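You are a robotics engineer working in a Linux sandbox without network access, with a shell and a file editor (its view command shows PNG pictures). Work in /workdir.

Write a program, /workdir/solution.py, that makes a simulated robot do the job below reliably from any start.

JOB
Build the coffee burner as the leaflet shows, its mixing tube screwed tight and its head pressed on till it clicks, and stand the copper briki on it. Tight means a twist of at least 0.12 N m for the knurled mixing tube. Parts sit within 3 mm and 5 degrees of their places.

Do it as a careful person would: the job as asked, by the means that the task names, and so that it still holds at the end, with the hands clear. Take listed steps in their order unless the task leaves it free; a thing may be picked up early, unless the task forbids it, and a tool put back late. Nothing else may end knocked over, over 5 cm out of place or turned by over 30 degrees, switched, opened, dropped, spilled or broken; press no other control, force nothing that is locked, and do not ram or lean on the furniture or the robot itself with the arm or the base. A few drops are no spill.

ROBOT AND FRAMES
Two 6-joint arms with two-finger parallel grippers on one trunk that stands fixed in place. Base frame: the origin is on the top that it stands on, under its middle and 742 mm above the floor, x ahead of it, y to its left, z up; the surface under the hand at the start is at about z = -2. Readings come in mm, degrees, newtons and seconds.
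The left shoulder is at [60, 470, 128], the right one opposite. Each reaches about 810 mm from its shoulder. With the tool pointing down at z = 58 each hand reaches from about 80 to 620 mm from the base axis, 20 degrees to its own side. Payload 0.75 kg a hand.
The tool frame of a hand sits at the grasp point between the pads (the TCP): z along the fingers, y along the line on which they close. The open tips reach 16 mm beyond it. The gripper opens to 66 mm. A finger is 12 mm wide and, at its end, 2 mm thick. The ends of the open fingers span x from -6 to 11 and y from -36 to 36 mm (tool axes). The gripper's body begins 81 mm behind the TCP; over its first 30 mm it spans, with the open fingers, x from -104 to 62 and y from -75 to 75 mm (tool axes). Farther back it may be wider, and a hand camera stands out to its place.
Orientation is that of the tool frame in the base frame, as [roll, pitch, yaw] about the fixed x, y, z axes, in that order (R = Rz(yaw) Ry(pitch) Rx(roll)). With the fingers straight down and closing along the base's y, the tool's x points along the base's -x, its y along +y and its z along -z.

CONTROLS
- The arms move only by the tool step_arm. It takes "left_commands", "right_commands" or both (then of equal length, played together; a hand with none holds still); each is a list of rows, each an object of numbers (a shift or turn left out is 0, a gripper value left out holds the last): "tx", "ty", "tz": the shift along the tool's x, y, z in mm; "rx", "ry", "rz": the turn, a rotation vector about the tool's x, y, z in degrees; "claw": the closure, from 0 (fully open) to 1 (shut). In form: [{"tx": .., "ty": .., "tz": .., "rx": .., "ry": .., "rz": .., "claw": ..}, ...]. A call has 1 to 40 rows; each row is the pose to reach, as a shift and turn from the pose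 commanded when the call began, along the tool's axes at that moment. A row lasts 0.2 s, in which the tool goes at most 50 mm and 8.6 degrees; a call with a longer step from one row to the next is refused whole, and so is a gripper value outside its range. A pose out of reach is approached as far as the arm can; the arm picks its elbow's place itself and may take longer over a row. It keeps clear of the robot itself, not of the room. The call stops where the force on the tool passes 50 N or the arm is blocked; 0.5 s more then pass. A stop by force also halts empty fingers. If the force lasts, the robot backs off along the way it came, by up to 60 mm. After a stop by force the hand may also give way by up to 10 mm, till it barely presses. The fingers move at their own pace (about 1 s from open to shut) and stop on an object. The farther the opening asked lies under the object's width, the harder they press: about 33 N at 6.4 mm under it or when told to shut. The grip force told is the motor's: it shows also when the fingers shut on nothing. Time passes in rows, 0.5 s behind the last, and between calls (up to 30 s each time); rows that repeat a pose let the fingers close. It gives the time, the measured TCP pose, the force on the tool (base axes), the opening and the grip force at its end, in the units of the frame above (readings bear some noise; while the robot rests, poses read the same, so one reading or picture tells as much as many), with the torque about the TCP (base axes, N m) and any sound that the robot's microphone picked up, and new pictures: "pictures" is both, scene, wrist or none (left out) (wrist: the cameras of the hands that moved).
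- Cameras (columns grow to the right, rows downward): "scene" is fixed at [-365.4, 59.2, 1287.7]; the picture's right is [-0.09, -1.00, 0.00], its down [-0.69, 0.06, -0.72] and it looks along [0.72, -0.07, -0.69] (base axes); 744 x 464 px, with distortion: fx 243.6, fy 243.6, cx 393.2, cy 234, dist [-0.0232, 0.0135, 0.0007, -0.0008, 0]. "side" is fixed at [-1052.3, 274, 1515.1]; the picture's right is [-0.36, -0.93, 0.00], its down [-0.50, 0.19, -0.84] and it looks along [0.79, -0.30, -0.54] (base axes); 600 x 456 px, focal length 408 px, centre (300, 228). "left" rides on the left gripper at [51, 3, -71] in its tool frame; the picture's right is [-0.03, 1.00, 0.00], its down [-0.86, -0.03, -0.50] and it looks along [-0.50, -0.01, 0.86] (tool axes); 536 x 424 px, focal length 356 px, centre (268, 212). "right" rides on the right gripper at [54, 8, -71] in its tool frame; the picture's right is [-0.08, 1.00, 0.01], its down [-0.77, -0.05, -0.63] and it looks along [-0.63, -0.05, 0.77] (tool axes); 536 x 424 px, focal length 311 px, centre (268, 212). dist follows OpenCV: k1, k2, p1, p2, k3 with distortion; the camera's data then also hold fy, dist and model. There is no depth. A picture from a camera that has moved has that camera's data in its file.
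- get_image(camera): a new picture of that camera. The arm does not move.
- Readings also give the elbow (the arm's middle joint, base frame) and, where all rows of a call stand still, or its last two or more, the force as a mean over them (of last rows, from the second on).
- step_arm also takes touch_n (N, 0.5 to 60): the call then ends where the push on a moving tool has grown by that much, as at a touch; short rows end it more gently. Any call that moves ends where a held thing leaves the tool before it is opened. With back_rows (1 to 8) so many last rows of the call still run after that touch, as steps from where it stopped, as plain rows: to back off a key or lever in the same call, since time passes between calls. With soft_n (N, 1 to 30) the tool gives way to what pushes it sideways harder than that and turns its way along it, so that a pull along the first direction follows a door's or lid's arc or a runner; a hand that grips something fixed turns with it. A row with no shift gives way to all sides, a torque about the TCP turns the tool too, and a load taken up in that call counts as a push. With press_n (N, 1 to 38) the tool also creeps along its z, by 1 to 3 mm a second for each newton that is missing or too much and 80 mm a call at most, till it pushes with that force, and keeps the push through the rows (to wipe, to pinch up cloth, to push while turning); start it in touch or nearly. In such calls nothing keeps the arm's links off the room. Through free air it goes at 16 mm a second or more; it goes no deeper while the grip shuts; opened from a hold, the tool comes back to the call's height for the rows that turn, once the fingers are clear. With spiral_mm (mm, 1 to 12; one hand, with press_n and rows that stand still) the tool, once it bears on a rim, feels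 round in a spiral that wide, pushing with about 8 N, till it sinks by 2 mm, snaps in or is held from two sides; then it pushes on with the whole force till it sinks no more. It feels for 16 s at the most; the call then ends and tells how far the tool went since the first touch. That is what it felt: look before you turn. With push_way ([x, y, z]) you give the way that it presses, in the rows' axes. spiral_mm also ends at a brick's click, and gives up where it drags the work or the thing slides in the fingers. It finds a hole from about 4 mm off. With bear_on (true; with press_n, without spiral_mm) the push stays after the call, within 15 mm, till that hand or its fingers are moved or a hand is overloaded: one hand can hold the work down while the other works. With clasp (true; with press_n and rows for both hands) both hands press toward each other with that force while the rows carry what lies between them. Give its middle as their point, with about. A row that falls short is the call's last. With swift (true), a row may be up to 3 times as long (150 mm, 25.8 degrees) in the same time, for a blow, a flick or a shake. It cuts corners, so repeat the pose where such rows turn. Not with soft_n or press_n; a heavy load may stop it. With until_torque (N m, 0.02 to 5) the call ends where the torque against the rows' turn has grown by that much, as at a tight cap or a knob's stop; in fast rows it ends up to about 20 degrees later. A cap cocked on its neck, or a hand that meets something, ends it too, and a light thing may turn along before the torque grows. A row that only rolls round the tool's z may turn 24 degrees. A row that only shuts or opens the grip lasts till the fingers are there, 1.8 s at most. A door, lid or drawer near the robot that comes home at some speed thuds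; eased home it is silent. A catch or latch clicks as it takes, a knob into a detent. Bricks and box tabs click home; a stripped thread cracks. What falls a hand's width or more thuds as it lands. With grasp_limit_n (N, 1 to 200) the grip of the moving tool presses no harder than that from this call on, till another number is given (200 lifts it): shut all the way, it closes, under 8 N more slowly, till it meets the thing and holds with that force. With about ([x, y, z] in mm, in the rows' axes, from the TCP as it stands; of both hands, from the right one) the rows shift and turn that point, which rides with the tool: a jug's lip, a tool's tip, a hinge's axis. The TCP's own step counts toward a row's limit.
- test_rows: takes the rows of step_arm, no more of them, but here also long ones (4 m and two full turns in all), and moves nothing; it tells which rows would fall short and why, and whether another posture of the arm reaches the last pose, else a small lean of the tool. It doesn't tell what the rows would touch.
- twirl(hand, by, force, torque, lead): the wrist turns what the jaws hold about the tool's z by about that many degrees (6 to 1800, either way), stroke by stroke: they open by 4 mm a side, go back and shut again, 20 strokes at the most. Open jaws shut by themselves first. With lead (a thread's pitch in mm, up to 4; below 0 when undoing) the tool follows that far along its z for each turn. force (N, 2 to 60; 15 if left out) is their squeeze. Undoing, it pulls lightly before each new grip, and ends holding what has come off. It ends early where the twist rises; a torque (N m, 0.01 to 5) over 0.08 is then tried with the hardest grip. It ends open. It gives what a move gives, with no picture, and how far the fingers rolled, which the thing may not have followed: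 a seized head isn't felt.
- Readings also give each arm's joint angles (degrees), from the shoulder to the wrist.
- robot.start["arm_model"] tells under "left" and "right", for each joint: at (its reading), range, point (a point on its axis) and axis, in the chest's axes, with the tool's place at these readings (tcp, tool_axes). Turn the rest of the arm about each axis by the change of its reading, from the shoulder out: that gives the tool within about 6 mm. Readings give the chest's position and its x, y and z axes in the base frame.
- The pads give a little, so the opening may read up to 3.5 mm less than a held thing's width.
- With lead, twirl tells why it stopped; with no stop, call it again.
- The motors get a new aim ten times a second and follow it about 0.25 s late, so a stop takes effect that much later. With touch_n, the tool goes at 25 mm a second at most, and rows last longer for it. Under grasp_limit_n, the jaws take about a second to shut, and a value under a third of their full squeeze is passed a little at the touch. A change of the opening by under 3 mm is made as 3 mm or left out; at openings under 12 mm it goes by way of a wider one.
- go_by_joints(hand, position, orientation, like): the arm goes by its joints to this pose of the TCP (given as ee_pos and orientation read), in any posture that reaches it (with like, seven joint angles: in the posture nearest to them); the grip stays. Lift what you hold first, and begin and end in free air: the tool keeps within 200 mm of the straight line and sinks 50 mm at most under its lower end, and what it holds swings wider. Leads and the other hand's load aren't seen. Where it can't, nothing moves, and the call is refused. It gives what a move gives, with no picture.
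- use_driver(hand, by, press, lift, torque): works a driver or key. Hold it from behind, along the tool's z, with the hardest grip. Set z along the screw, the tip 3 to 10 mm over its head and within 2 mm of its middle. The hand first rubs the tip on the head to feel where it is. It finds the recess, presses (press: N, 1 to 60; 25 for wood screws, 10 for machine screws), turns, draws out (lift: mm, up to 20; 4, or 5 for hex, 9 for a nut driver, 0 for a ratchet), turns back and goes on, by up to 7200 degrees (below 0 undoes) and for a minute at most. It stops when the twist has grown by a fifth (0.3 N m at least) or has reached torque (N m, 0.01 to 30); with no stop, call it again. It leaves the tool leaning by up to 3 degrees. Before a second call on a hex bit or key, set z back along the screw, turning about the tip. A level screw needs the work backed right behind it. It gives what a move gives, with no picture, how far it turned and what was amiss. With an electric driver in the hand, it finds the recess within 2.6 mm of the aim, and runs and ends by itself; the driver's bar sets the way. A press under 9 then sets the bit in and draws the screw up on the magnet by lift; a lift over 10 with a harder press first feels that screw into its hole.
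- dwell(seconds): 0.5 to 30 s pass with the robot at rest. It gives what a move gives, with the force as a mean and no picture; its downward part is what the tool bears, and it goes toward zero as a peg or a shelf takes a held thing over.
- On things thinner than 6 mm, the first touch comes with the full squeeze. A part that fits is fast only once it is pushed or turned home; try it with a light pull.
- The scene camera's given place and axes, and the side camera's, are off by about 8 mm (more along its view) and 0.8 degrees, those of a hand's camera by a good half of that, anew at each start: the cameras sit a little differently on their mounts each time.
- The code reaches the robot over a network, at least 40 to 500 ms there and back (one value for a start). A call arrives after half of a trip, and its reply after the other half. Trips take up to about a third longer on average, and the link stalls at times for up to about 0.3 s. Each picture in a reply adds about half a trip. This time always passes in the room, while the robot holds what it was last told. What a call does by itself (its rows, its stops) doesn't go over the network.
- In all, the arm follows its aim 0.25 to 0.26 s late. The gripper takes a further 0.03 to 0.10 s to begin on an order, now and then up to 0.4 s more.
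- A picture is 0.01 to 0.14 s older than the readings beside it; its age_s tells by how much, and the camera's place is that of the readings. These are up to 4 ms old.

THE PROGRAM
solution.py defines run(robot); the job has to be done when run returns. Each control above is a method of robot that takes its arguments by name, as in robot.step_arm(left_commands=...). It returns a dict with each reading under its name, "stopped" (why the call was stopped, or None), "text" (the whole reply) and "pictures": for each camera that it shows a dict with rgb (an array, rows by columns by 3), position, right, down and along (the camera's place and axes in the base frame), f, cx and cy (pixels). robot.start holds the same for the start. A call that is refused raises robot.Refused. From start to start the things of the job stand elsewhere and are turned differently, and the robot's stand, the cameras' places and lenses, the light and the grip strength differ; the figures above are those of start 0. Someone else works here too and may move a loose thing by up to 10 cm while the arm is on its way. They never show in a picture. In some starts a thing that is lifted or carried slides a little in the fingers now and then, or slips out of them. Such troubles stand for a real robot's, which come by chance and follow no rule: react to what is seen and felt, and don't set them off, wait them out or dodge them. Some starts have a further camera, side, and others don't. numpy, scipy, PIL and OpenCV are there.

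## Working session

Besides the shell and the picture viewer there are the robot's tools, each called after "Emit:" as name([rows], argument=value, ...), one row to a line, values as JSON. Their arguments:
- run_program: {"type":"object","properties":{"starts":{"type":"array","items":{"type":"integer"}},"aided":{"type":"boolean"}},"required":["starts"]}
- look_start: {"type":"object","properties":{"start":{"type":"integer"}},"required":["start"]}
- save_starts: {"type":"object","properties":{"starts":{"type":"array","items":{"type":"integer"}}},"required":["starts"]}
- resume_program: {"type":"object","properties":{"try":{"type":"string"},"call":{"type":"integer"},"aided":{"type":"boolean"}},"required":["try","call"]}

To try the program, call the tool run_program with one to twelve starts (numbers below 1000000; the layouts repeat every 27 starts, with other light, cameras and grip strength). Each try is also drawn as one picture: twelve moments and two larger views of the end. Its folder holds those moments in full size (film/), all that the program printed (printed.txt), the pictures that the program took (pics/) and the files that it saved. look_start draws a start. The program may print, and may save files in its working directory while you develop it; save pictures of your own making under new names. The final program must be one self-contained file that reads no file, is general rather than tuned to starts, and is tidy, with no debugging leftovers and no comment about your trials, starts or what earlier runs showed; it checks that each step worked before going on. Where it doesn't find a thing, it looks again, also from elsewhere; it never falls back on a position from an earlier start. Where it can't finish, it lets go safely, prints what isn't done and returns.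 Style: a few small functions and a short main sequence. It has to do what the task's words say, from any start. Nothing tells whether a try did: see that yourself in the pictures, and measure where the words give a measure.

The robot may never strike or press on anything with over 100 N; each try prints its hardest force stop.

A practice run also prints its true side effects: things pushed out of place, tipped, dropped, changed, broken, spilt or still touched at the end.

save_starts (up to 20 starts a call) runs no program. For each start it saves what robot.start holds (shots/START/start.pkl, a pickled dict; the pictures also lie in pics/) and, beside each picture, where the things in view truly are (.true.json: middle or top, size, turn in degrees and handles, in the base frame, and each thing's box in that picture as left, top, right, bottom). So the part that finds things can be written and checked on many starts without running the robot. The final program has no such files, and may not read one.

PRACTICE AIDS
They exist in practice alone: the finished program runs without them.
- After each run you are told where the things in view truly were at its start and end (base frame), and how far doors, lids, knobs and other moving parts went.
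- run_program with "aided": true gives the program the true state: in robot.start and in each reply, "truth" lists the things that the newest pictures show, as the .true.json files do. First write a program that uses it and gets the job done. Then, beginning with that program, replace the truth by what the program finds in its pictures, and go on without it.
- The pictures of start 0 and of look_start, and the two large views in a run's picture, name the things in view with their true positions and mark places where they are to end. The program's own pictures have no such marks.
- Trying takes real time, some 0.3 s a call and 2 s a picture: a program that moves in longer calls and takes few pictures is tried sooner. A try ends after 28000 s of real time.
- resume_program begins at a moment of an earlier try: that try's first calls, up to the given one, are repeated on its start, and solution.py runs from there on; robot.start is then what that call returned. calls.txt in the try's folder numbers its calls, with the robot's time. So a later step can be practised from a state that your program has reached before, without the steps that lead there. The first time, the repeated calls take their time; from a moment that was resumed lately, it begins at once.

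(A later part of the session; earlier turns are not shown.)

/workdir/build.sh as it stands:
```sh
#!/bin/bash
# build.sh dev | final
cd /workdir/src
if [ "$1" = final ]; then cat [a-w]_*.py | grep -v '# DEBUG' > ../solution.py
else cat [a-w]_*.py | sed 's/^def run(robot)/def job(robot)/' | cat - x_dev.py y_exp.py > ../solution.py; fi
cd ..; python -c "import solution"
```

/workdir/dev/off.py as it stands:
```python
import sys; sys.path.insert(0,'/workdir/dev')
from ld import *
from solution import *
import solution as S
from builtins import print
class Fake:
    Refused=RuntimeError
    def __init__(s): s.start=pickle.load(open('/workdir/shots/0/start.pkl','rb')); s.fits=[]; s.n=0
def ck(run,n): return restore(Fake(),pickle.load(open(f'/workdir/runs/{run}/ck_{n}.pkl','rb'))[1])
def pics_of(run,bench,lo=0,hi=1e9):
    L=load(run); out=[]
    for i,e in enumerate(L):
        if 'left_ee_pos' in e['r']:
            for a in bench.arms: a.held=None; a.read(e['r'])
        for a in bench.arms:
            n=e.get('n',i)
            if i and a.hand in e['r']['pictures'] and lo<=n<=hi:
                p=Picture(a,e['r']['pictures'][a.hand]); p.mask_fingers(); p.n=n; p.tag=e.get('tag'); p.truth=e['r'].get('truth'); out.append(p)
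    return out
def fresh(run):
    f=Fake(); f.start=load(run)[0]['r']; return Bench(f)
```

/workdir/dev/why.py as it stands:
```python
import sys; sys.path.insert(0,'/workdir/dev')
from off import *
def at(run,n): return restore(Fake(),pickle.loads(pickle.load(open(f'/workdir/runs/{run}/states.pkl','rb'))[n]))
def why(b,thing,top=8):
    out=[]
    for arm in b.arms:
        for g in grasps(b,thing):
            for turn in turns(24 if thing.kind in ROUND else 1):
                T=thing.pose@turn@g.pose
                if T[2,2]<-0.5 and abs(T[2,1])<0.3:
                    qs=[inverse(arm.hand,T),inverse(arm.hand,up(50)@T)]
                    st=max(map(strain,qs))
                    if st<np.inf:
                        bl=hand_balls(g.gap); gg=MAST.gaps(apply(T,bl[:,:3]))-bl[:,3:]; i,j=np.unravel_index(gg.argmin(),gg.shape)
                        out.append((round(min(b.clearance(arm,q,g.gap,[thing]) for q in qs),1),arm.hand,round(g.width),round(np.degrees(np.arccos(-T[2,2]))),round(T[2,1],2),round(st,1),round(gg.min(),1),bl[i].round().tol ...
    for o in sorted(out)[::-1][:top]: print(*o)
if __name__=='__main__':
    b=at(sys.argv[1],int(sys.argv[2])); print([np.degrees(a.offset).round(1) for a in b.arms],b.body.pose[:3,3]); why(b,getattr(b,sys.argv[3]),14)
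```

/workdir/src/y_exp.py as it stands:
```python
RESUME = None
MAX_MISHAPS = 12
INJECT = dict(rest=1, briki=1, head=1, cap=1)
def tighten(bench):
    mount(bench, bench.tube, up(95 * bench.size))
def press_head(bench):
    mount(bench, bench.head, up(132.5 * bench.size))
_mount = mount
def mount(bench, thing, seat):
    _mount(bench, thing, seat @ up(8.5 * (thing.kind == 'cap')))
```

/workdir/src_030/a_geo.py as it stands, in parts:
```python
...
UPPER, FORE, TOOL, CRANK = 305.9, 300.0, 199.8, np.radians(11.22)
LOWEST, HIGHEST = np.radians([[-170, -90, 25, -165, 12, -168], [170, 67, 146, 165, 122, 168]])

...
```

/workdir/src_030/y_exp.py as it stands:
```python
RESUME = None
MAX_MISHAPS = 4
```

Emit:
run_program(starts=[214,215], aided=true)

```text
start 214: the program ran to its end; ended at 578 s after 352 calls; force stops 0; side effects: none; picture: runs/031_start214/film.png
truly, at the start (base frame, mm): burner body middle [187.0, 122.0, 55.0], turned -179.0 degrees; flame cap middle [318.0, -108.0, 4.0], turned -170.0 degrees; pot rest middle [133.0, -236.0, 37.0], turned -167.0 degrees; pot rest middle [141.0, -272.0, 37.0], turned -167.0 degrees; pot rest middle [150.0, -307.0, 37.0], turned -167.0 degrees; pot rest middle [158.0, -343.0, 37.0], turned -167.0 degrees; copper briki middle [103.0, -112.0, 42.0], turned -2.0 degrees; knurled mixing tube middle [119.0, 358.0, 8.0], turned -162.0 degrees; burner head middle [318.0, 315.0, 5.0], turned -82.0 degrees; leaflet middle [515.0, 32.0, 127.0], turned -97.0 degrees; pot rest rack middle [131.0, -293.0, 8.0], turned -167.0 degrees
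truly, at the end (base frame, mm): burner body middle [187.0, 122.0, 55.0], turned -179.0 degrees; flame cap middle [318.0, -108.0, 4.0], turned -170.0 degrees; pot rest middle [133.0, -236.0, 37.0], turned -167.0 degrees; pot rest middle [141.0, -272.0, 37.0], turned -167.0 degrees; pot rest middle [150.0, -307.0, 37.0], turned -167.0 degrees; pot rest middle [158.0, -343.0, 37.0], turned -167.0 degrees; copper briki middle [103.0, -112.0, 42.0], turned -2.0 degrees; knurled mixing tube middle [119.0, 358.0, 8.0], turned -162.0 degrees; burner head middle [318.0, 315.0, 5.0], turned -82.0 degrees; ouzo glass middle [436.0, -563.0, 50.0], turned -54.0 degrees; pot rest rack middle [131.0, -293.0, 8.0], turned -167.0 degrees
Mishap: no grasp brings the tube to its seat
Mishap: no grasp brings the tube to its seat
Mishap: no grasp brings the tube to its seat
Mishap: no grasp brings the tube to its seat
Mishap: no grasp brings the tube to its seat
Mishap: no grasp brings the tube to its seat
Mishap: no grasp brings the tube to its seat
Mishap: no grasp brings the tube to its seat
Not done: screw the tube on tight, press the head on, lay the cap on, fit pot rest 1, fit pot rest 2, fit pot rest 3, fit pot rest 4, find the knob, stand the briki on
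calls 352 cpu 52

start 215: the program ran to its end; ended at 1235 s after 658 calls; force stops 0; side effects: gazaki rest0 was dropped, not set down; picture: runs/031_start215/film.png
truly, at the start (base frame, mm): burner body middle [260.0, 89.0, 58.0], turned 48.0 degrees; flame cap middle [59.0, 319.0, 4.0], turned 123.0 degrees; pot rest middle [223.0, -72.0, 39.0], turned -94.0 degrees; pot rest middle [262.0, -74.0, 39.0], turned -94.0 degrees; pot rest middle [300.0, -77.0, 39.0], turned -94.0 degrees; pot rest middle [339.0, -79.0, 39.0], turned -94.0 degrees; copper briki middle [230.0, -277.0, 44.0], turned -52.0 degrees; knurled mixing tube middle [283.0, 257.0, 9.0], turned 152.0 degrees; burner head middle [187.0, 263.0, 6.0], turned -148.0 degrees; pot rest rack middle [280.0, -91.0, 9.0], turned -94.0 degrees; leaflet middle [529.0, 139.0, 123.0], turned -93.0 degrees
truly, at the end (base frame, mm): burner body middle [260.0, 90.0, 58.0], turned 47.0 degrees; flame cap middle [257.0, 92.0, 157.0], turned 37.0 degrees; pot rest middle [180.0, 68.0, 5.0], turned -98.0 degrees; pot rest middle [257.0, -134.0, 36.0], turned 86.0 degrees; pot rest middle [232.0, 116.0, 133.0], turned 137.0 degrees; pot rest middle [287.0, 118.0, 134.0], turned 47.0 degrees; copper briki middle [230.0, -277.0, 44.0], turned -52.0 degrees; knurled mixing tube middle [260.0, 90.0, 122.0], turned 35.0 degrees; burner head middle [258.0, 91.0, 148.0], turned 79.0 degrees; pot rest rack middle [280.0, -90.0, 9.0], turned -94.0 degrees; ouzo glass middle [531.0, -516.0, 54.0], turned -40.0 degrees; cappuccino cup middle [553.0, 561.0, 33.0], turned -90.0 degrees
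Mishap: practice drop
Mishap: row 7 steps farther than a row can; nothing moved
Mishap: practice drop
Mishap: practice drop
Mishap: row 6 steps farther than a row can; nothing moved
Mishap: row 4 steps farther than a row can; nothing moved
Mishap: no grasp brings the rest to its seat
Mishap: no grasp brings the rest to its seat
Mishap: no grasp brings the rest to its seat
Mishap: no grasp brings the rest to its seat
Mishap: no grasp brings the rest to its seat
Mishap: no grasp brings the rest to its seat
Mishap: no grasp brings the rest to its seat
Traceback line 1530, in run
    job(R)
    ~~~^^^
  File "solution.py", line 1387, in job
    while steps and persist(bench, steps[0][1]):
                    ~~~~~~~^^^^^^^^^^^^^^^^^^^^
  File "solution.py", line 1373, in persist
    mishap(bench, attempt)  # DEBUG
    ~~~~~~^^^^^^^^^^^^^^^^
  File "solution.py", line 1473, in mishap
    if R.mishaps > MAX_MISHAPS: raise RuntimeError('too many mishaps')
                                ^^^^^^^^^^^^^^^^^^^^^^^^^^^^^^^^^^^^^^
RuntimeError: too many mishaps

calls 655 cpu 163
```

```bash
cd /workdir; sed -n '/head cost/,$p' runs/031_start215/out.txt | grep -v "land\|!!\|sunk\| down" | cut -c1-120 | head -78; python dev/why.py 031_start214 100 tube
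```

```text
== #139 head cost 1.5 left lean 12 w 45.7 to [252.75  91.32 139.41]
   #143 look head 0.93 [ 1.51 -1.02 -0.17] [-0.   -0.03 -0.17]
   #150 grip 44.2 -1.5
   #153 INJECTED head 38
Mishap: practice drop
   search head 0.87 [192.8  254.67  -3.63] [0. 0. 1.]
   truth {'burner body': ([260.0, 90.0, 58.0], 47.0, 0), 'flame cap': ([59.0, 319.0, 4.0], 123.0, 0), 'pot rest': ([339.
== #191 head cost 1.4 left lean 12 w 45.7 to [252.75  91.32 139.41]
   #195 look head 0.89 [1.4  0.31 0.11] [0.11 0.01 0.27]
   #200 grip 43.2 -2.5
   #204 in hand head 0.51 [0.01 0.13 0.28] [-0.47 -0.2   0.03]
   #204 look body 0.76 [-0.38 -0.93 -0.08] [-0.04  0.03  0.11]
   #206 over [-0.1   0.02  3.44] [ 0.12  0.14 -0.01]
   #213 look body 0.81 [-0.25  0.08  0.06] [-0.05  0.02 -0.03]
   #213 look head 0.78 [ 0.9  -0.68  0.42] [ 0.48  0.11 -0.04]
   seat head [ 1.06  0.38  0.43  0.17  0.47 -0.04]
== #213 cap cost 3.5 left lean 41 w 46.9 to [252.28  90.69 146.8 ]
   #216 look cap 0.99 [-0.88 -1.55 -0.91] [-0.  0.  0.]
   #223 grip 45.3 -1.6
Mishap: row 7 steps farther than a row can; nothing moved
== #226 cap cost 4.8 left lean 42 w 45.3 to [252.28  90.69 146.8 ]
   #228 in hand cap 0.92 [-0.22  0.05 -0.26] [-0.06 -0.08  0.09]
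   #228 look body 0.84 [ 0.4  -0.48 -0.56] [-0.08 -0.12 -0.02]
   #232 over [-0.3  -0.03 10.51] [ 0.05  0.17 -0.21]
   #240 look body 0.87 [ 0.12  0.11 -0.12] [-0.05 -0.08 -0.04]
   #240 look cap 0.99 [ 0.34 -0.67  2.06] [ 0.17 -0.21 -0.  ]
   seat cap [-0.3   0.69  2.06 -0.16  0.22 -0.  ]
== #240 rest cost 4.2 left lean 12 w 4.3 to [212.1  126.52  92.62]
   #245 look rest 0.91 [-1.12  1.71  0.14] [ 0.13  0.11 -0.53]
   #252 grip 3.1 -1.2
   #255 heard: thud
   #256 INJECTED rest 169
Mishap: practice drop
   search rest 0.34 [214.   -82.4    2.06] [-0. -0.  1.]
   search rest 0.23 [280.4  136.65  92.51] [-0.  0.  1.]
   search rest 0.23 [210.87 139.55  92.62] [0. 0. 1.]
   search rest 0.33 [229.97  44.09  92.71] [ 0. -0.  1.]
   search rest 0.34 [278.28  48.06  92.6 ] [-0. -0.  1.]
      tint 27.2
   search rest 0.54 [240.68  59.86  -1.31] [ 0. -1.  0.]
      tint 18.3
   search rest 0.5 [175.04  50.02  -1.31] [0. 1. 0.]
      tint 18.0
   search rest 0.39 [242.99  25.73  -1.31] [0. 1. 0.]
      odd tint 44.3 55.6
   search rest 0.49 [ 330.19 -554.47   55.75] [-0.65 -0.16  0.74]
      odd tint 42.1 77.5
   search rest 0.92 [167.23  29.03  -4.39] [0.85 0.02 0.52]
   truth {'burner body': ([260.0, 90.0, 58.0], 47.0, 0), 'flame cap': ([260.0, 89.0, 158.0], 36.0, 2), 'pot rest': ([339
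== #295 rest cost 4.4 left lean 12 w 4.3 to [212.1  126.52  92.62]
   #302 look rest 0.8 [-1.49  0.67 -0.08] [-0.12  0.17  0.35]
   #312 grip 3.1 -1.2
   #315 INJECTED rest 26
Mishap: practice drop
   search rest 0.15 [244.71 -85.79   1.84] [ 0. -0.  1.]
   search rest 0.32 [296.01 121.34  92.51] [-0.  0.  1.]
   search rest 0.21 [201.15 124.9   92.62] [0. 0. 1.]
   search rest 0.35 [226.24  48.15  92.71] [ 0. -0.  1.]
   search rest 0.23 [280.91  37.96  92.6 ] [-0. -0.  1.]
      tint 24.7
   search rest 0.4 [ 226.44 -184.35   -1.31] [ 0. -1.  0.]
      tint 20.5
   search rest 0.46 [201.7  -96.92  -1.31] [0. 1. 0.]
      tint 16.3
   search rest 0.47 [ 213.83 -178.67   -1.31] [0. 1. 0.]
      odd tint 76.6 101.6
   search rest 0.81 [252.75 -93.08  43.05] [-0.83  0.04 -0.56]
   truth {'burner body': ([260.0, 90.0, 58.0], 47.0, 0), 'flame cap': ([260.0, 89.0, 158.0], 36.0, 2), 'pot rest': ([339
== #354 rest cost 5.3 left lean 25 w 4.3 to [212.1  126.52  92.62]
   #361 look rest 0.77 [-0.92  2.79 -0.13] [ 0.11  0.22 -1.07]
   #366 grip 3.1 -1.2
Mishap: row 6 steps farther than a row can; nothing moved
== #369 rest cost 4.9 left lean 25 w 3.1 to [212.1  126.52  92.62]
   #372 in hand rest 0.83 [-2.27  1.61  1.1 ] [0.73 1.48 0.49]
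   #374 look body 0.85 [0.03 0.97 0.47] [ 0.03 -0.01 -0.02]
   #377 over [ 0.49 -0.42 27.38] [ 0.09  0.06 -0.23]
   #391 look body 0.78 [ 0.32 -0.01 -0.37] [ 0.06 -0.07 -0.1 ]
   #391 look rest 0.91 [-0.09  0.39  1.37] [ 0.2  -0.35  0.01]
[array([-2.2,  0.6, -0.4,  3.5,  0.4,  3.5]), array([ 1.4,  0.6, -0.3, -3.2,  0.9,  7.1])] [179.53 121.21  -3.91]
-4.0 left 41 30 -0.0 7.2 153.8 [-82.0, 0.0, -127.0, 35.0] 1
-9.0 left 41 45 -0.0 1.4 140.0 [-82.0, 0.0, -127.0, 35.0] 1
```

View /workdir/runs/031_start215/film.png

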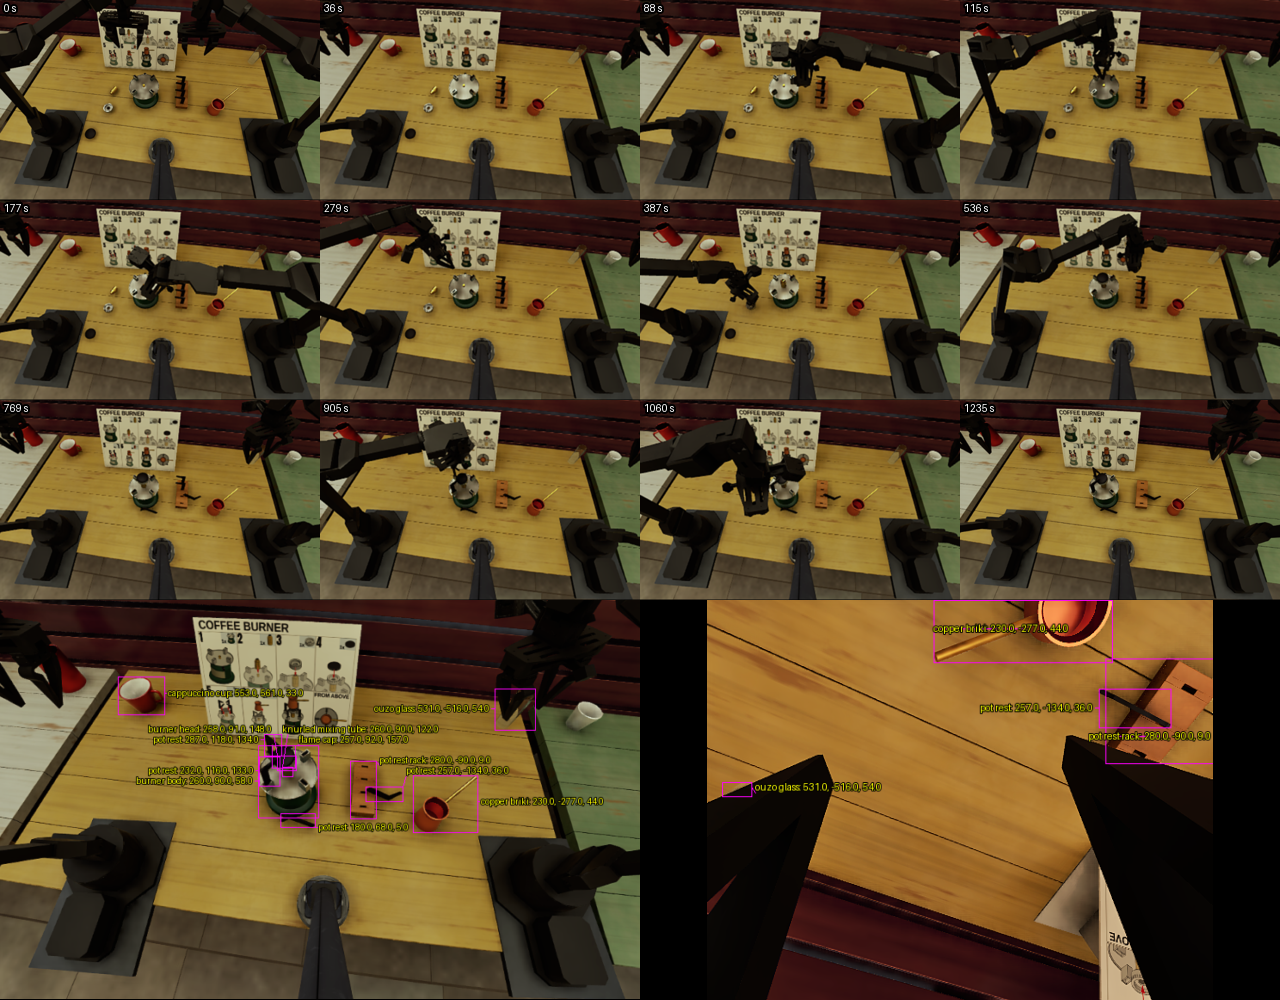

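```bash
cd /workdir
sed -i 's/170, 67, 146, 165/170, 67, 147, 165/' src/a_geo.py; ./build.sh; (python dev/plantest.py $(seq 1 13) 35 > tmp/o1 2>&1 & python dev/plantest.py $(seq 14 27) > tmp/o2 2>&1; wait); cat tmp/o1 tmp/o2
```

```text
1 l49(4) [31, 31] l0(1) l0(1) | r12(5)* r0(3)* r0(3)* r0(3)* | r12(1) 7s
2 l49(4) [31, 31] l12(1) l0(1) | r25(5)* l12(4)* r0(3)* r0(3)* | r25(1) 6s
3 l90(7)l49(4) [31, 31] l12(1) l12(1) | l12(8)* r0(3)* r0(3)* r0(3)* | r25(3) 24s
4 l90(8)l49(3) [31, 31] l41(3) l12(1) | r25(4)* r25(4)* r0(3)* r0(3)* | r25(2) 25s
5 l49(4) [31, 31] l0(1) l12(1) | r12(4)* r12(4)* r12(4)* r12(4)* | r12(1) 5s
6 r41(5) [31, 0] l12(1) l41(5) | r12(5)* r12(6)* r41(7)* r41(7)* | l12(1) 6s
7 l90(8)l49(4) [31, 0] l0(1) l25(2) | r41(7)* l25(4)* l25(4)* r12(4)* | l0(1) 23s
8 l49(4) [0, 31] r0(1) r12(1) | r0(3)* r0(3)* r0(3)* r0(3)* | r12(1) 5s
9 r49(6)* [31, 0] l0(1) l0(1) | r41(7)* r25(6)* r12(4)* r12(4)* | l41(3) 6s
10 r49(4) [31, 0] l0(1) l25(2) | r41(6)* r12(10)*l0(3)* r41(6)* r12(4)* | l25(1) 7s
11 l41(6) [31, 31] l0(1) l12(2) | r12(4)* r12(4)* r0(3)* r0(3)* | r25(3) 6s
12 l49(4) [0, 31] l25(2) r0(1) | r0(4)* r0(5)* r25(7)* r41(11)* | r0(1) 5s
13 r49(4) [31, 0] l12(1) l41(4) | r41(8)* r41(9)* r25(4)* r25(4)* | r41(3) 6s
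35 l49(4) [0, 31] r0(1) r12(1) | r0(3)* r0(3)* r0(3)* r0(3)* | r12(1) 5s
14 l110(8)l49(4) [31, 31] r12(1) l12(1) | r12(4)* r12(4)* r0(4)* r12(4)* | r25(1) 17s
15 l49(4) [0, 31] r12(1) l12(2) | r12(4)* r12(4)* r12(4)* r0(4)* | r25(2) 5s
16 l41(7)* [31, 0] l0(1) l12(1) | r41(6)* r25(5)* r25(4)* r12(3)* | l12(1) 5s
17 l110(8)l49(4) [31, 31] l41(3) l12(1) | r12(6)* r12(6)* r25(5)* r25(4)* | r25(1) 30s
18 l90(8)l49(4) [31, 31] l25(2) l12(1) | r25(5)* l12(4)* r12(4)* r12(3)* | r25(2) 20s
19 r90(7)r49(4) [31, 31] l25(2) l0(1) | l12(4)* r25(4)* r0(3)* r12(4)* | r49(6) 19s
20 l49(4) [31, 0] l41(3) l0(1) | l41(6)* l41(11)* r41(11)* r49(30)*l49(17)* | l12(1) 20s
21 l49(7)* [31, 31] l25(2) l0(1) | r12(4)* r0(4)* r12(4)* r12(4)* | r12(1) 6s
22 l49(4) [31, 31] l12(1) l0(1) | r12(4)* r0(3)* r0(3)* r0(3)* | r12(1) 6s
23 l41(4) [31, 31] l12(1) l12(1) | r0(3)* r0(4)* r12(4)* r25(5)* | r12(1) 5s
24 l90(8)l49(4) [31, 31] r12(1) l12(1) | r12(8)* r25(12)*l0(3)* r25(6)* r25(6)* | r12(1) 25s
25 FAIL [31, 0] l0(1) l25(2) | r12(6)* r41(13)*l0(3)* r41(13)*l0(3)* r41(8)* | l12(1) 9s
26 l90(7)l49(4) [31, 0] l12(1) l41(3) | l12(4)* l12(4)* l25(4)* r12(3)* | r41(3) 22s
27 l49(4) [0, 31] r12(1) r0(1) | r12(4)* r12(4)* r12(4)* r25(4)* | r12(1) 5s
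```

```bash
cd /workdir; sed -n 8,36p src/g_plan.py; sed -n '/^def next_move/,/^def next_rest/p' src/g_plan.py
```

```text
LEANS = [0, 12, -12, 25, -25, 41, -41, 49, -49]
STEEP = [70, -70, 90, -90, 110, -110, 130, -130]
# The ways to take each part, at size 1: the width between the pads, the point between them, how far the finger
# tips reach past that point, the sides to take it from, the leans about the closing line, the play and a cost.
GRIPS = dict(
    tube=[(22, (0, 0, 20), 7, turns(1), LEANS + STEEP, 14, 0),
          (22, (0, 0, 20), 5, turns(1), LEANS, 10, 2),
          (40, (0, 0, 20), 7, [rot('x', np.pi / 2), rot('x', -np.pi / 2)], [0], 12, 2)],
    head=[(42.4, (0, 0, 8.5), 4.5, turns(1), LEANS, 14, 0)],
    cap=[(43.6, (0, 0, 10.4), 4.5, turns(1), LEANS, 14, 0)],
    rest=[(42.5, (-14.5, 0, 66), 10, turns(4)[1::2], LEANS, 10, 0),
          (4, (0, 0, 60), 8, turns(2), LEANS, 12, 2.5),
          (14, (0, 0, 42), 5, turns(4)[1::2], LEANS[3:], 12, 5),
          (14, (0, 0, 42), -2.6, turns(4)[1::2], LEANS[5:], 12, 7),
          (14, (0, 0, 42), -0.4, turns(4)[1::2], STEEP, 12, 7)],
    briki=[(52, (0, 0, 61.5), 11, turns(16), LEANS, 18, 0)])


def grasps(bench, thing):
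    for width, point, past, sides, leans, play, cost in GRIPS[thing.kind]:
        gap = min(OPEN, width * bench.size + play)
        balls = hand_balls(gap)
        for side, lean in product(sides, np.radians(leans)):
            pose = frame(bench.size * np.array(point)) @ side @ rot('y', np.pi + lean) @ frame((-3.3, 0, past - 15.5))
            if (thing.shape.gaps(apply(pose, balls[:, :3])).min(1) - balls[:, 3]).min() > 2:
                yield Grasp(pose, width * bench.size, gap, cost)


def tip_height(thing, pose, grasp):
def next_move(bench, thing, seat):
    """The first move of the easiest way to bring a thing to its seat, by two stopovers at most."""
    keys = [(arm, Grasp(inv(arm.hold), arm.opening, arm.gap, 0)) for arm in bench.arms if arm.held]
    holding = bool(keys)
    keys += product(bench.arms, grasps(bench, thing))

    def weigh(pose):
        costs, poses = zip(*[stance(bench, arm, grasp, thing, pose) for arm, grasp in keys])
        return np.array(costs), poses

    first, starts = (np.where(np.arange(len(keys)), np.inf, 0), [thing.pose]) if holding else weigh(thing.pose)
    first = first + [sum(3 for hand, T in thing.misses if hand == a.hand and norm(T - g.pose) < 3) for a, g in keys]
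    places, tables, sockets = [], [], sockets_for(bench, thing)
    for more, enough in (([(bench.body.pose @ seat, seat)], 8), (sockets, 25), (table_places(bench, thing), 0)):
        places += more
        tables += [weigh(pose) for pose, _ in more]
        costs = np.array([table[0] for table in tables])
        hops = (costs[:, None] + costs).min(2) + 3
        total = first + costs + np.r_[0, np.minimum(hops[0], (hops + hops[0]).min(1))[1:]][:, None]
        if more and total.min() < enough or first.min() == np.inf:
            break
    place, key = np.unravel_index(total.argmin(), total.shape)
    return Move(total.min(), *keys[key], starts[key], tables[place][1][key], places[place][1])


def next_rest(bench):
```

```bash
cd /workdir && wc -l src/*.py && cat build.sh && cat src/a_geo.py src/b_shapes.py
```

```text
  127 src/a_geo.py
  116 src/b_shapes.py
  117 src/c_vis.py
  144 src/d_arm.py
  209 src/e_bench.py
  270 src/f_find.py
  134 src/g_plan.py
  242 src/h_skill.py
   33 src/i_main.py
  147 src/x_dev.py
   10 src/y_exp.py
 1549 total
#!/bin/bash
# build.sh dev | final
cd /workdir/src
if [ "$1" = final ]; then cat [a-w]_*.py | grep -v '# DEBUG' > ../solution.py
else cat [a-w]_*.py | sed 's/^def run(robot)/def job(robot)/' | cat - x_dev.py y_exp.py > ../solution.py; fi
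cd ..; python -c "import solution"
"""Builds the coffee burner (tube, head, cap, four pot rests) and stands the briki on it.

Lengths are in mm and angles in radians. A pose is a 4 x 4 matrix in the base frame.
"""
from collections import namedtuple
from itertools import chain, product

import cv2
import numpy as np
from numpy.linalg import inv, norm
from scipy.optimize import least_squares
from scipy.spatial import ConvexHull
from scipy.spatial.transform import Rotation


class Trouble(Exception):
    """A step did not work out."""


# ---------------------------------------------------------------- geometry

UP = np.array([0.0, 0.0, 1.0])


def frame(shift=(0, 0, 0), turn=None):
    T = np.eye(4)
    T[:3, 3] = shift
    if turn is not None:
        T[:3, :3] = Rotation.from_rotvec(np.array(turn, float)).as_matrix()
    return T


def unframe(T):
    return np.r_[T[:3, 3], Rotation.from_matrix(T[:3, :3]).as_rotvec()]


def rot(axis, angle):
    i, j = {'x': (1, 2), 'y': (2, 0), 'z': (0, 1)}[axis]
    T = np.eye(4)
    T[i, i] = T[j, j] = np.cos(angle)
    T[j, i] = np.sin(angle)
    T[i, j] = -T[j, i]
    return T


def up(height):
    return frame(height * UP)


def turns(n):
    return [rot('z', 2 * np.pi * k / n) for k in range(n)]


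def apply(T, points):
    return np.asarray(points, float) @ T[:3, :3].T + T[:3, 3]


def apart(A, B):
    return norm(A[:3, 3] - B[:3, 3])


def spread(pose, sigmas, axes=None):
    """Covariance of a pose that may shift along and turn about `axes` (by default those of the base)."""
    T = inv(pose) @ (frame(pose[:3, 3]) if axes is None else axes)
    R = T[:3, :3]
    A = np.block([[R, np.cross(T[:3, 3], R.T).T], [np.zeros((3, 3)), R]]) * sigmas
    return A @ A.T


# ---------------------------------------------------------------- kinematics

SIDE = {'left': -1.0, 'right': 1.0}
UPPER, FORE, TOOL, CRANK = 305.9, 300.0, 199.8, np.radians(11.22)
LOWEST, HIGHEST = np.radians([[-170, -90, 25, -165, 12, -168], [170, 67, 147, 165, 122, 168]])


def shoulder(hand):
    return np.array([60.0, -470.0 * SIDE[hand], 128.0])


def upper_arm(hand, q):
    return frame(shoulder(hand)) @ rot('z', q[0]) @ rot('y', q[1] + CRANK)


def forward(hand, q):
    forearm = upper_arm(hand, q) @ up(UPPER) @ rot('y', q[2] - CRANK) @ up(FORE)
    return forearm @ rot('z', q[3]) @ rot('y', q[4]) @ rot('z', q[5]) @ up(TOOL)


def inverse(hand, T):
    w = T[:3, 3] - TOOL * T[:3, 2] - shoulder(hand)
    bend = np.arccos(min(1, (w @ w - UPPER ** 2 - FORE ** 2) / (2 * UPPER * FORE)))
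    lean = np.arctan2(np.hypot(w[0], w[1]), w[2]) - np.arctan2(FORE * np.sin(bend), UPPER + FORE * np.cos(bend))
    waist = np.arctan2(w[1], w[0])
    M = (rot('z', waist) @ rot('y', lean + bend)).T @ T
    return np.array([waist, lean - CRANK, bend + CRANK, np.arctan2(M[1, 2], M[0, 2]),
                     np.arctan2(np.hypot(M[0, 2], M[1, 2]), M[2, 2]), np.arctan2(M[2, 1], -M[2, 0])])


def jacobian(hand, q, point):
    """How a point that rides with the tool shifts and turns per radian of each joint."""
    back = inv(forward(hand, q)) @ frame(point)
    return np.array([unframe(frame(-point) @ forward(hand, q + e) @ back) for e in 1e-5 * np.eye(6)]).T / 1e-5


def read_pose(reply, hand):
    turn = Rotation.from_euler('xyz', reply[hand + '_orientation'], degrees=True)
    return frame(reply[hand + '_ee_pos'], turn.as_rotvec())


def read_joints(reply, hand):
    """The joint readings, which come rounded, sharpened with the pose reading."""
    s = SIDE[hand]
    q = np.radians(np.delete(reply[hand + '_joint angles'], 2) * [s, 1, 1, s, 1, s])
    T, F = read_pose(reply, hand), forward(hand, q)
    noise = np.repeat([0.2, 1e-3], 3)
    miss = np.r_[T[:3, 3] - F[:3, 3], unframe(T @ inv(F))[3:]] / noise
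    J = jacobian(hand, q, T[:3, 3]) / noise[:, None]
    return q + np.linalg.solve(J.T @ J + np.eye(6) / 5e-4 ** 2, J.T @ miss)


def overhead(hand, swing, reach, height):
    """Joints for a hand that points down, swung toward the middle by so many degrees."""
    T = frame(shoulder(hand) * (1, 1, 0)) @ rot('z', np.radians(swing) * SIDE[hand]) @ frame((reach, 0, height))
    return inverse(hand, T @ rot('y', np.pi + 0.15))


# ---------------------------------------------------------------- shapes

def lathe(*rings, sides=36):
    a = np.arange(sides) * 2 * np.pi / sides
    return np.vstack([np.c_[r * np.cos(a), r * np.sin(a), np.full(sides, z)] for r, z in rings])


def box(xs, ys, zs):
    return np.array(list(product(xs, ys, zs)), float)


class Shape:
    """A union of convex pieces, with points along the edges that a camera can see.

    `rims` are the edges of hollows. `shade` tells whether the faces look darker (-1) or lighter (1) than
    what is behind them, or either (0); the first `bright` pieces have light tops.
    """

    def __init__(self, pieces, rims=(), bright=0, shade=-1, step=2.0, size=1.0):
        self.pieces = [size * p for p in pieces]
        self.corners = np.vstack(self.pieces)
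        self.low, self.high = self.corners.min(0), self.corners.max(0)
        hulls = [ConvexHull(p) for p in self.pieces]
        self.planes = [np.unique(h.equations.round(5), axis=0) for h in hulls]
        lines = []
        for rim in rims:
            normal = UP * np.sign(np.cross(rim[1] - rim[0], rim[2] - rim[1]))
            lines += [(size * a, size * b, normal, normal, -1, 1, -1) for a, b in zip(rim, np.roll(rim, -1, 0))]
        for k, h in enumerate(hulls):
            for i, j in zip(np.repeat(np.arange(h.nsimplex), 3), h.neighbors.ravel()):
                n1, n2 = h.equations[i, :3], h.equations[j, :3]
                a, b = h.points[np.intersect1d(h.simplices[i], h.simplices[j])]
                if n1 @ n2 < 0.9999 and np.cross(n1, n2) @ (b - a) > 0:
                    lines.append((a, b, n1, n2, *(1 if k < bright and n[2] > 0.9 else shade for n in (n1, n2)), k))
        rows = []
        for a, b, *faces in lines:
            n = max(1, round(norm(b - a) / step))
            rows += [np.hstack([a + (b - a) * (i + 0.5) / n, (b - a) / norm(b - a), *faces]) for i in range(n)]
        rows = np.array(rows)
        piece = rows[:, 14:]
        seam = (self.gaps(rows[:, :3]) < 0.02) & (piece != np.arange(len(pieces))) & (piece >= 0)
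        crease = self.gaps(rows[:, :3] + 0.1 * (rows[:, 6:9] + rows[:, 9:12])) < 0
        rows = rows[~seam.any(1) | crease.any(1)]
        self.points, self.along, self.n1, self.n2, self.shades, self.piece = np.split(rows, [3, 6, 9, 12, 14], axis=1)

    def gaps(self, points):
        """About how far each point lies outside each piece."""
        return np.array([(points @ p[:, :3].T + p[:, 3]).max(1) for p in self.planes]).T

    def hides(self, eye, points, grow=-0.05):
        hidden = np.zeros(len(points), bool)
        for p in self.planes:
            slope = (points - eye) @ p[:, :3].T + 1e-9
            t = (grow - p[:, :3] @ eye - p[:, 3]) / slope
            hidden |= np.where(slope < 0, t, 0).max(1) < np.minimum(np.where(slope > 0, t, 1).min(1), 1)
        return hidden

    def edges(self, eye):
        """The edge points seen from `eye`, their directions and the sign of the step in brightness there."""
        view = eye - self.points
        a, b = (view * self.n1).sum(1) > 0, (view * self.n2).sum(1) > 0
        step = np.sign(a * self.shades[:, 0] - b * self.shades[:, 1])
        side_on = norm(np.cross(self.along, view), axis=1) / norm(view, axis=1)  # foreshortened edges keep fewer points
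        i = np.flatnonzero(((a != b) | (step != 0)) & (side_on > 0.25 + np.arange(len(view)) * 0.37 % 0.6))
        i = i[~self.hides(eye, self.points[i]) | (self.piece[i, 0] < 0)]
        return self.points[i], self.along[i], step[i]


def make_shapes(size):
    """The kit at a given scale. Each part has its origin under its foot."""
    socket = box((39.6, 60.4), (-5.45, 5.45), (91.4, 112))
    slot = np.array([(42, -3, 112), (58, -3, 112), (58, 3, 112), (42, 3, 112)])
    knob = apply(rot('z', -np.pi / 4) @ up(81.5) @ rot('y', np.pi / 2), lathe((5, 44), (5, 74), sides=12))
    body = [lathe((62.7, 88.6), (62.7, 93.4), sides=72), *[apply(t, socket) for t in turns(4)], knob,
            lathe((60, 0), (60, 4)), lathe((45, 3), (45, 88.6)), lathe((4.75, 91.4), (4.75, 101.3), sides=16)]
    arm = np.vstack([box([-7], (-2, 2), (58.3, 68.6)), box([-36], (-2, 2), (63.4, 68.6))])
    handle = apply(frame((24.2, 0, 49.8)) @ rot('y', 1.174), lathe((3.5, 0), (3.5, 90), sides=12))
    kit = {
        'body': dict(pieces=body, rims=[lathe((60.9, 93.4), sides=72)] + [apply(t, slot) for t in turns(4)],
                     bright=5, step=3),
        'tube': dict(pieces=[lathe((11, 0), (11, 32)), lathe((7.1, 32), (7.1, 38.8), (5.7, 40.2))],
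                     rims=[lathe((5.1, 40.2)), lathe((6.5, 0))[::-1]], shade=0),
        'head': dict(pieces=[lathe((21.2, 0), (21.2, 15), sides=48)], rims=[lathe((16.5, 15)), lathe((7.2, 9.1))],
                     bright=1, shade=0),
        'cap': dict(pieces=[lathe((21.8, 8), (21.8, 12.7), sides=64), lathe((15, 0), (15.5, 8))]),
        'rest': dict(pieces=[box((-7, 7), (-2, 2), (0, 68.6)), arm], step=1.5),
        'briki': dict(pieces=[lathe((22.7, 48.5), (27, 62.5)), lathe((27.2, 0), (28.7, 1.8), (22.7, 48.5)), handle],
                      rims=[lathe((24.2, 62.5))], bright=1, shade=0, step=2.5),
        'rack': dict(pieces=[box((-26, 26), (-70, 70), (0, 21))], step=3)}
    return {kind: Shape(**drawing, size=size) for kind, drawing in kit.items()}


def fingers(opening, length=54):
    tip, root = box((-1.6, 8.2), (0.05, 1.6), [15.5]), box((-21.2, 18.9), (5.46, 25.6), [-38.3])
    finger = np.vstack([tip, tip + (root - tip) * length / 54]) + (0, opening / 2, 0)
    return [finger, finger * (1, -1, 1)]


def hand_balls(opening):
    """Balls (x, y, z, radius) that fill the gripper, in the tool frame."""
    t = np.linspace(0, 1, 10)[:, None] ** 1.5
    balls = [(1 - t) * [x0, s * (opening / 2 + 1.5), 14, 2] + t * [x1, s * (opening / 2 + 19), -55, 13]
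             for x0, x1 in ((0, -20), (7, 18)) for s in (1, -1)]
    return np.vstack(balls + [(0, y, -95, 23) for y in (-56, -28, 0, 28, 56)]
                     + [(48, 0, -85, 20), (-82, 0, -127, 35), (-45, 0, -135, 25), (0, 0, -140, 38), (0, 0, -170, 38)])


OPEN = 66.0
OPEN_FINGERS = Shape(fingers(OPEN), step=1)
MAST = Shape([lathe((56, -10), (52, 45)), box((-35, 35), (-35, 35), (45, 60)), lathe((35, 60), (35, 98)),
              np.vstack([lathe((21, 98)), lathe((21, 650)) - (150, 0, 0)])], step=50)
PEDESTAL = Shape([lathe((100, -140), (100, -100), (72, -60), (72, 30)), box((-200, 105), (-105, 105), (-150, -125))],
                 step=50)
LEAFLET = Shape([np.vstack([box((0, 205), (-225, 225), [0]), box([102], (-225, 225), [282])])], shade=0, step=8)
```

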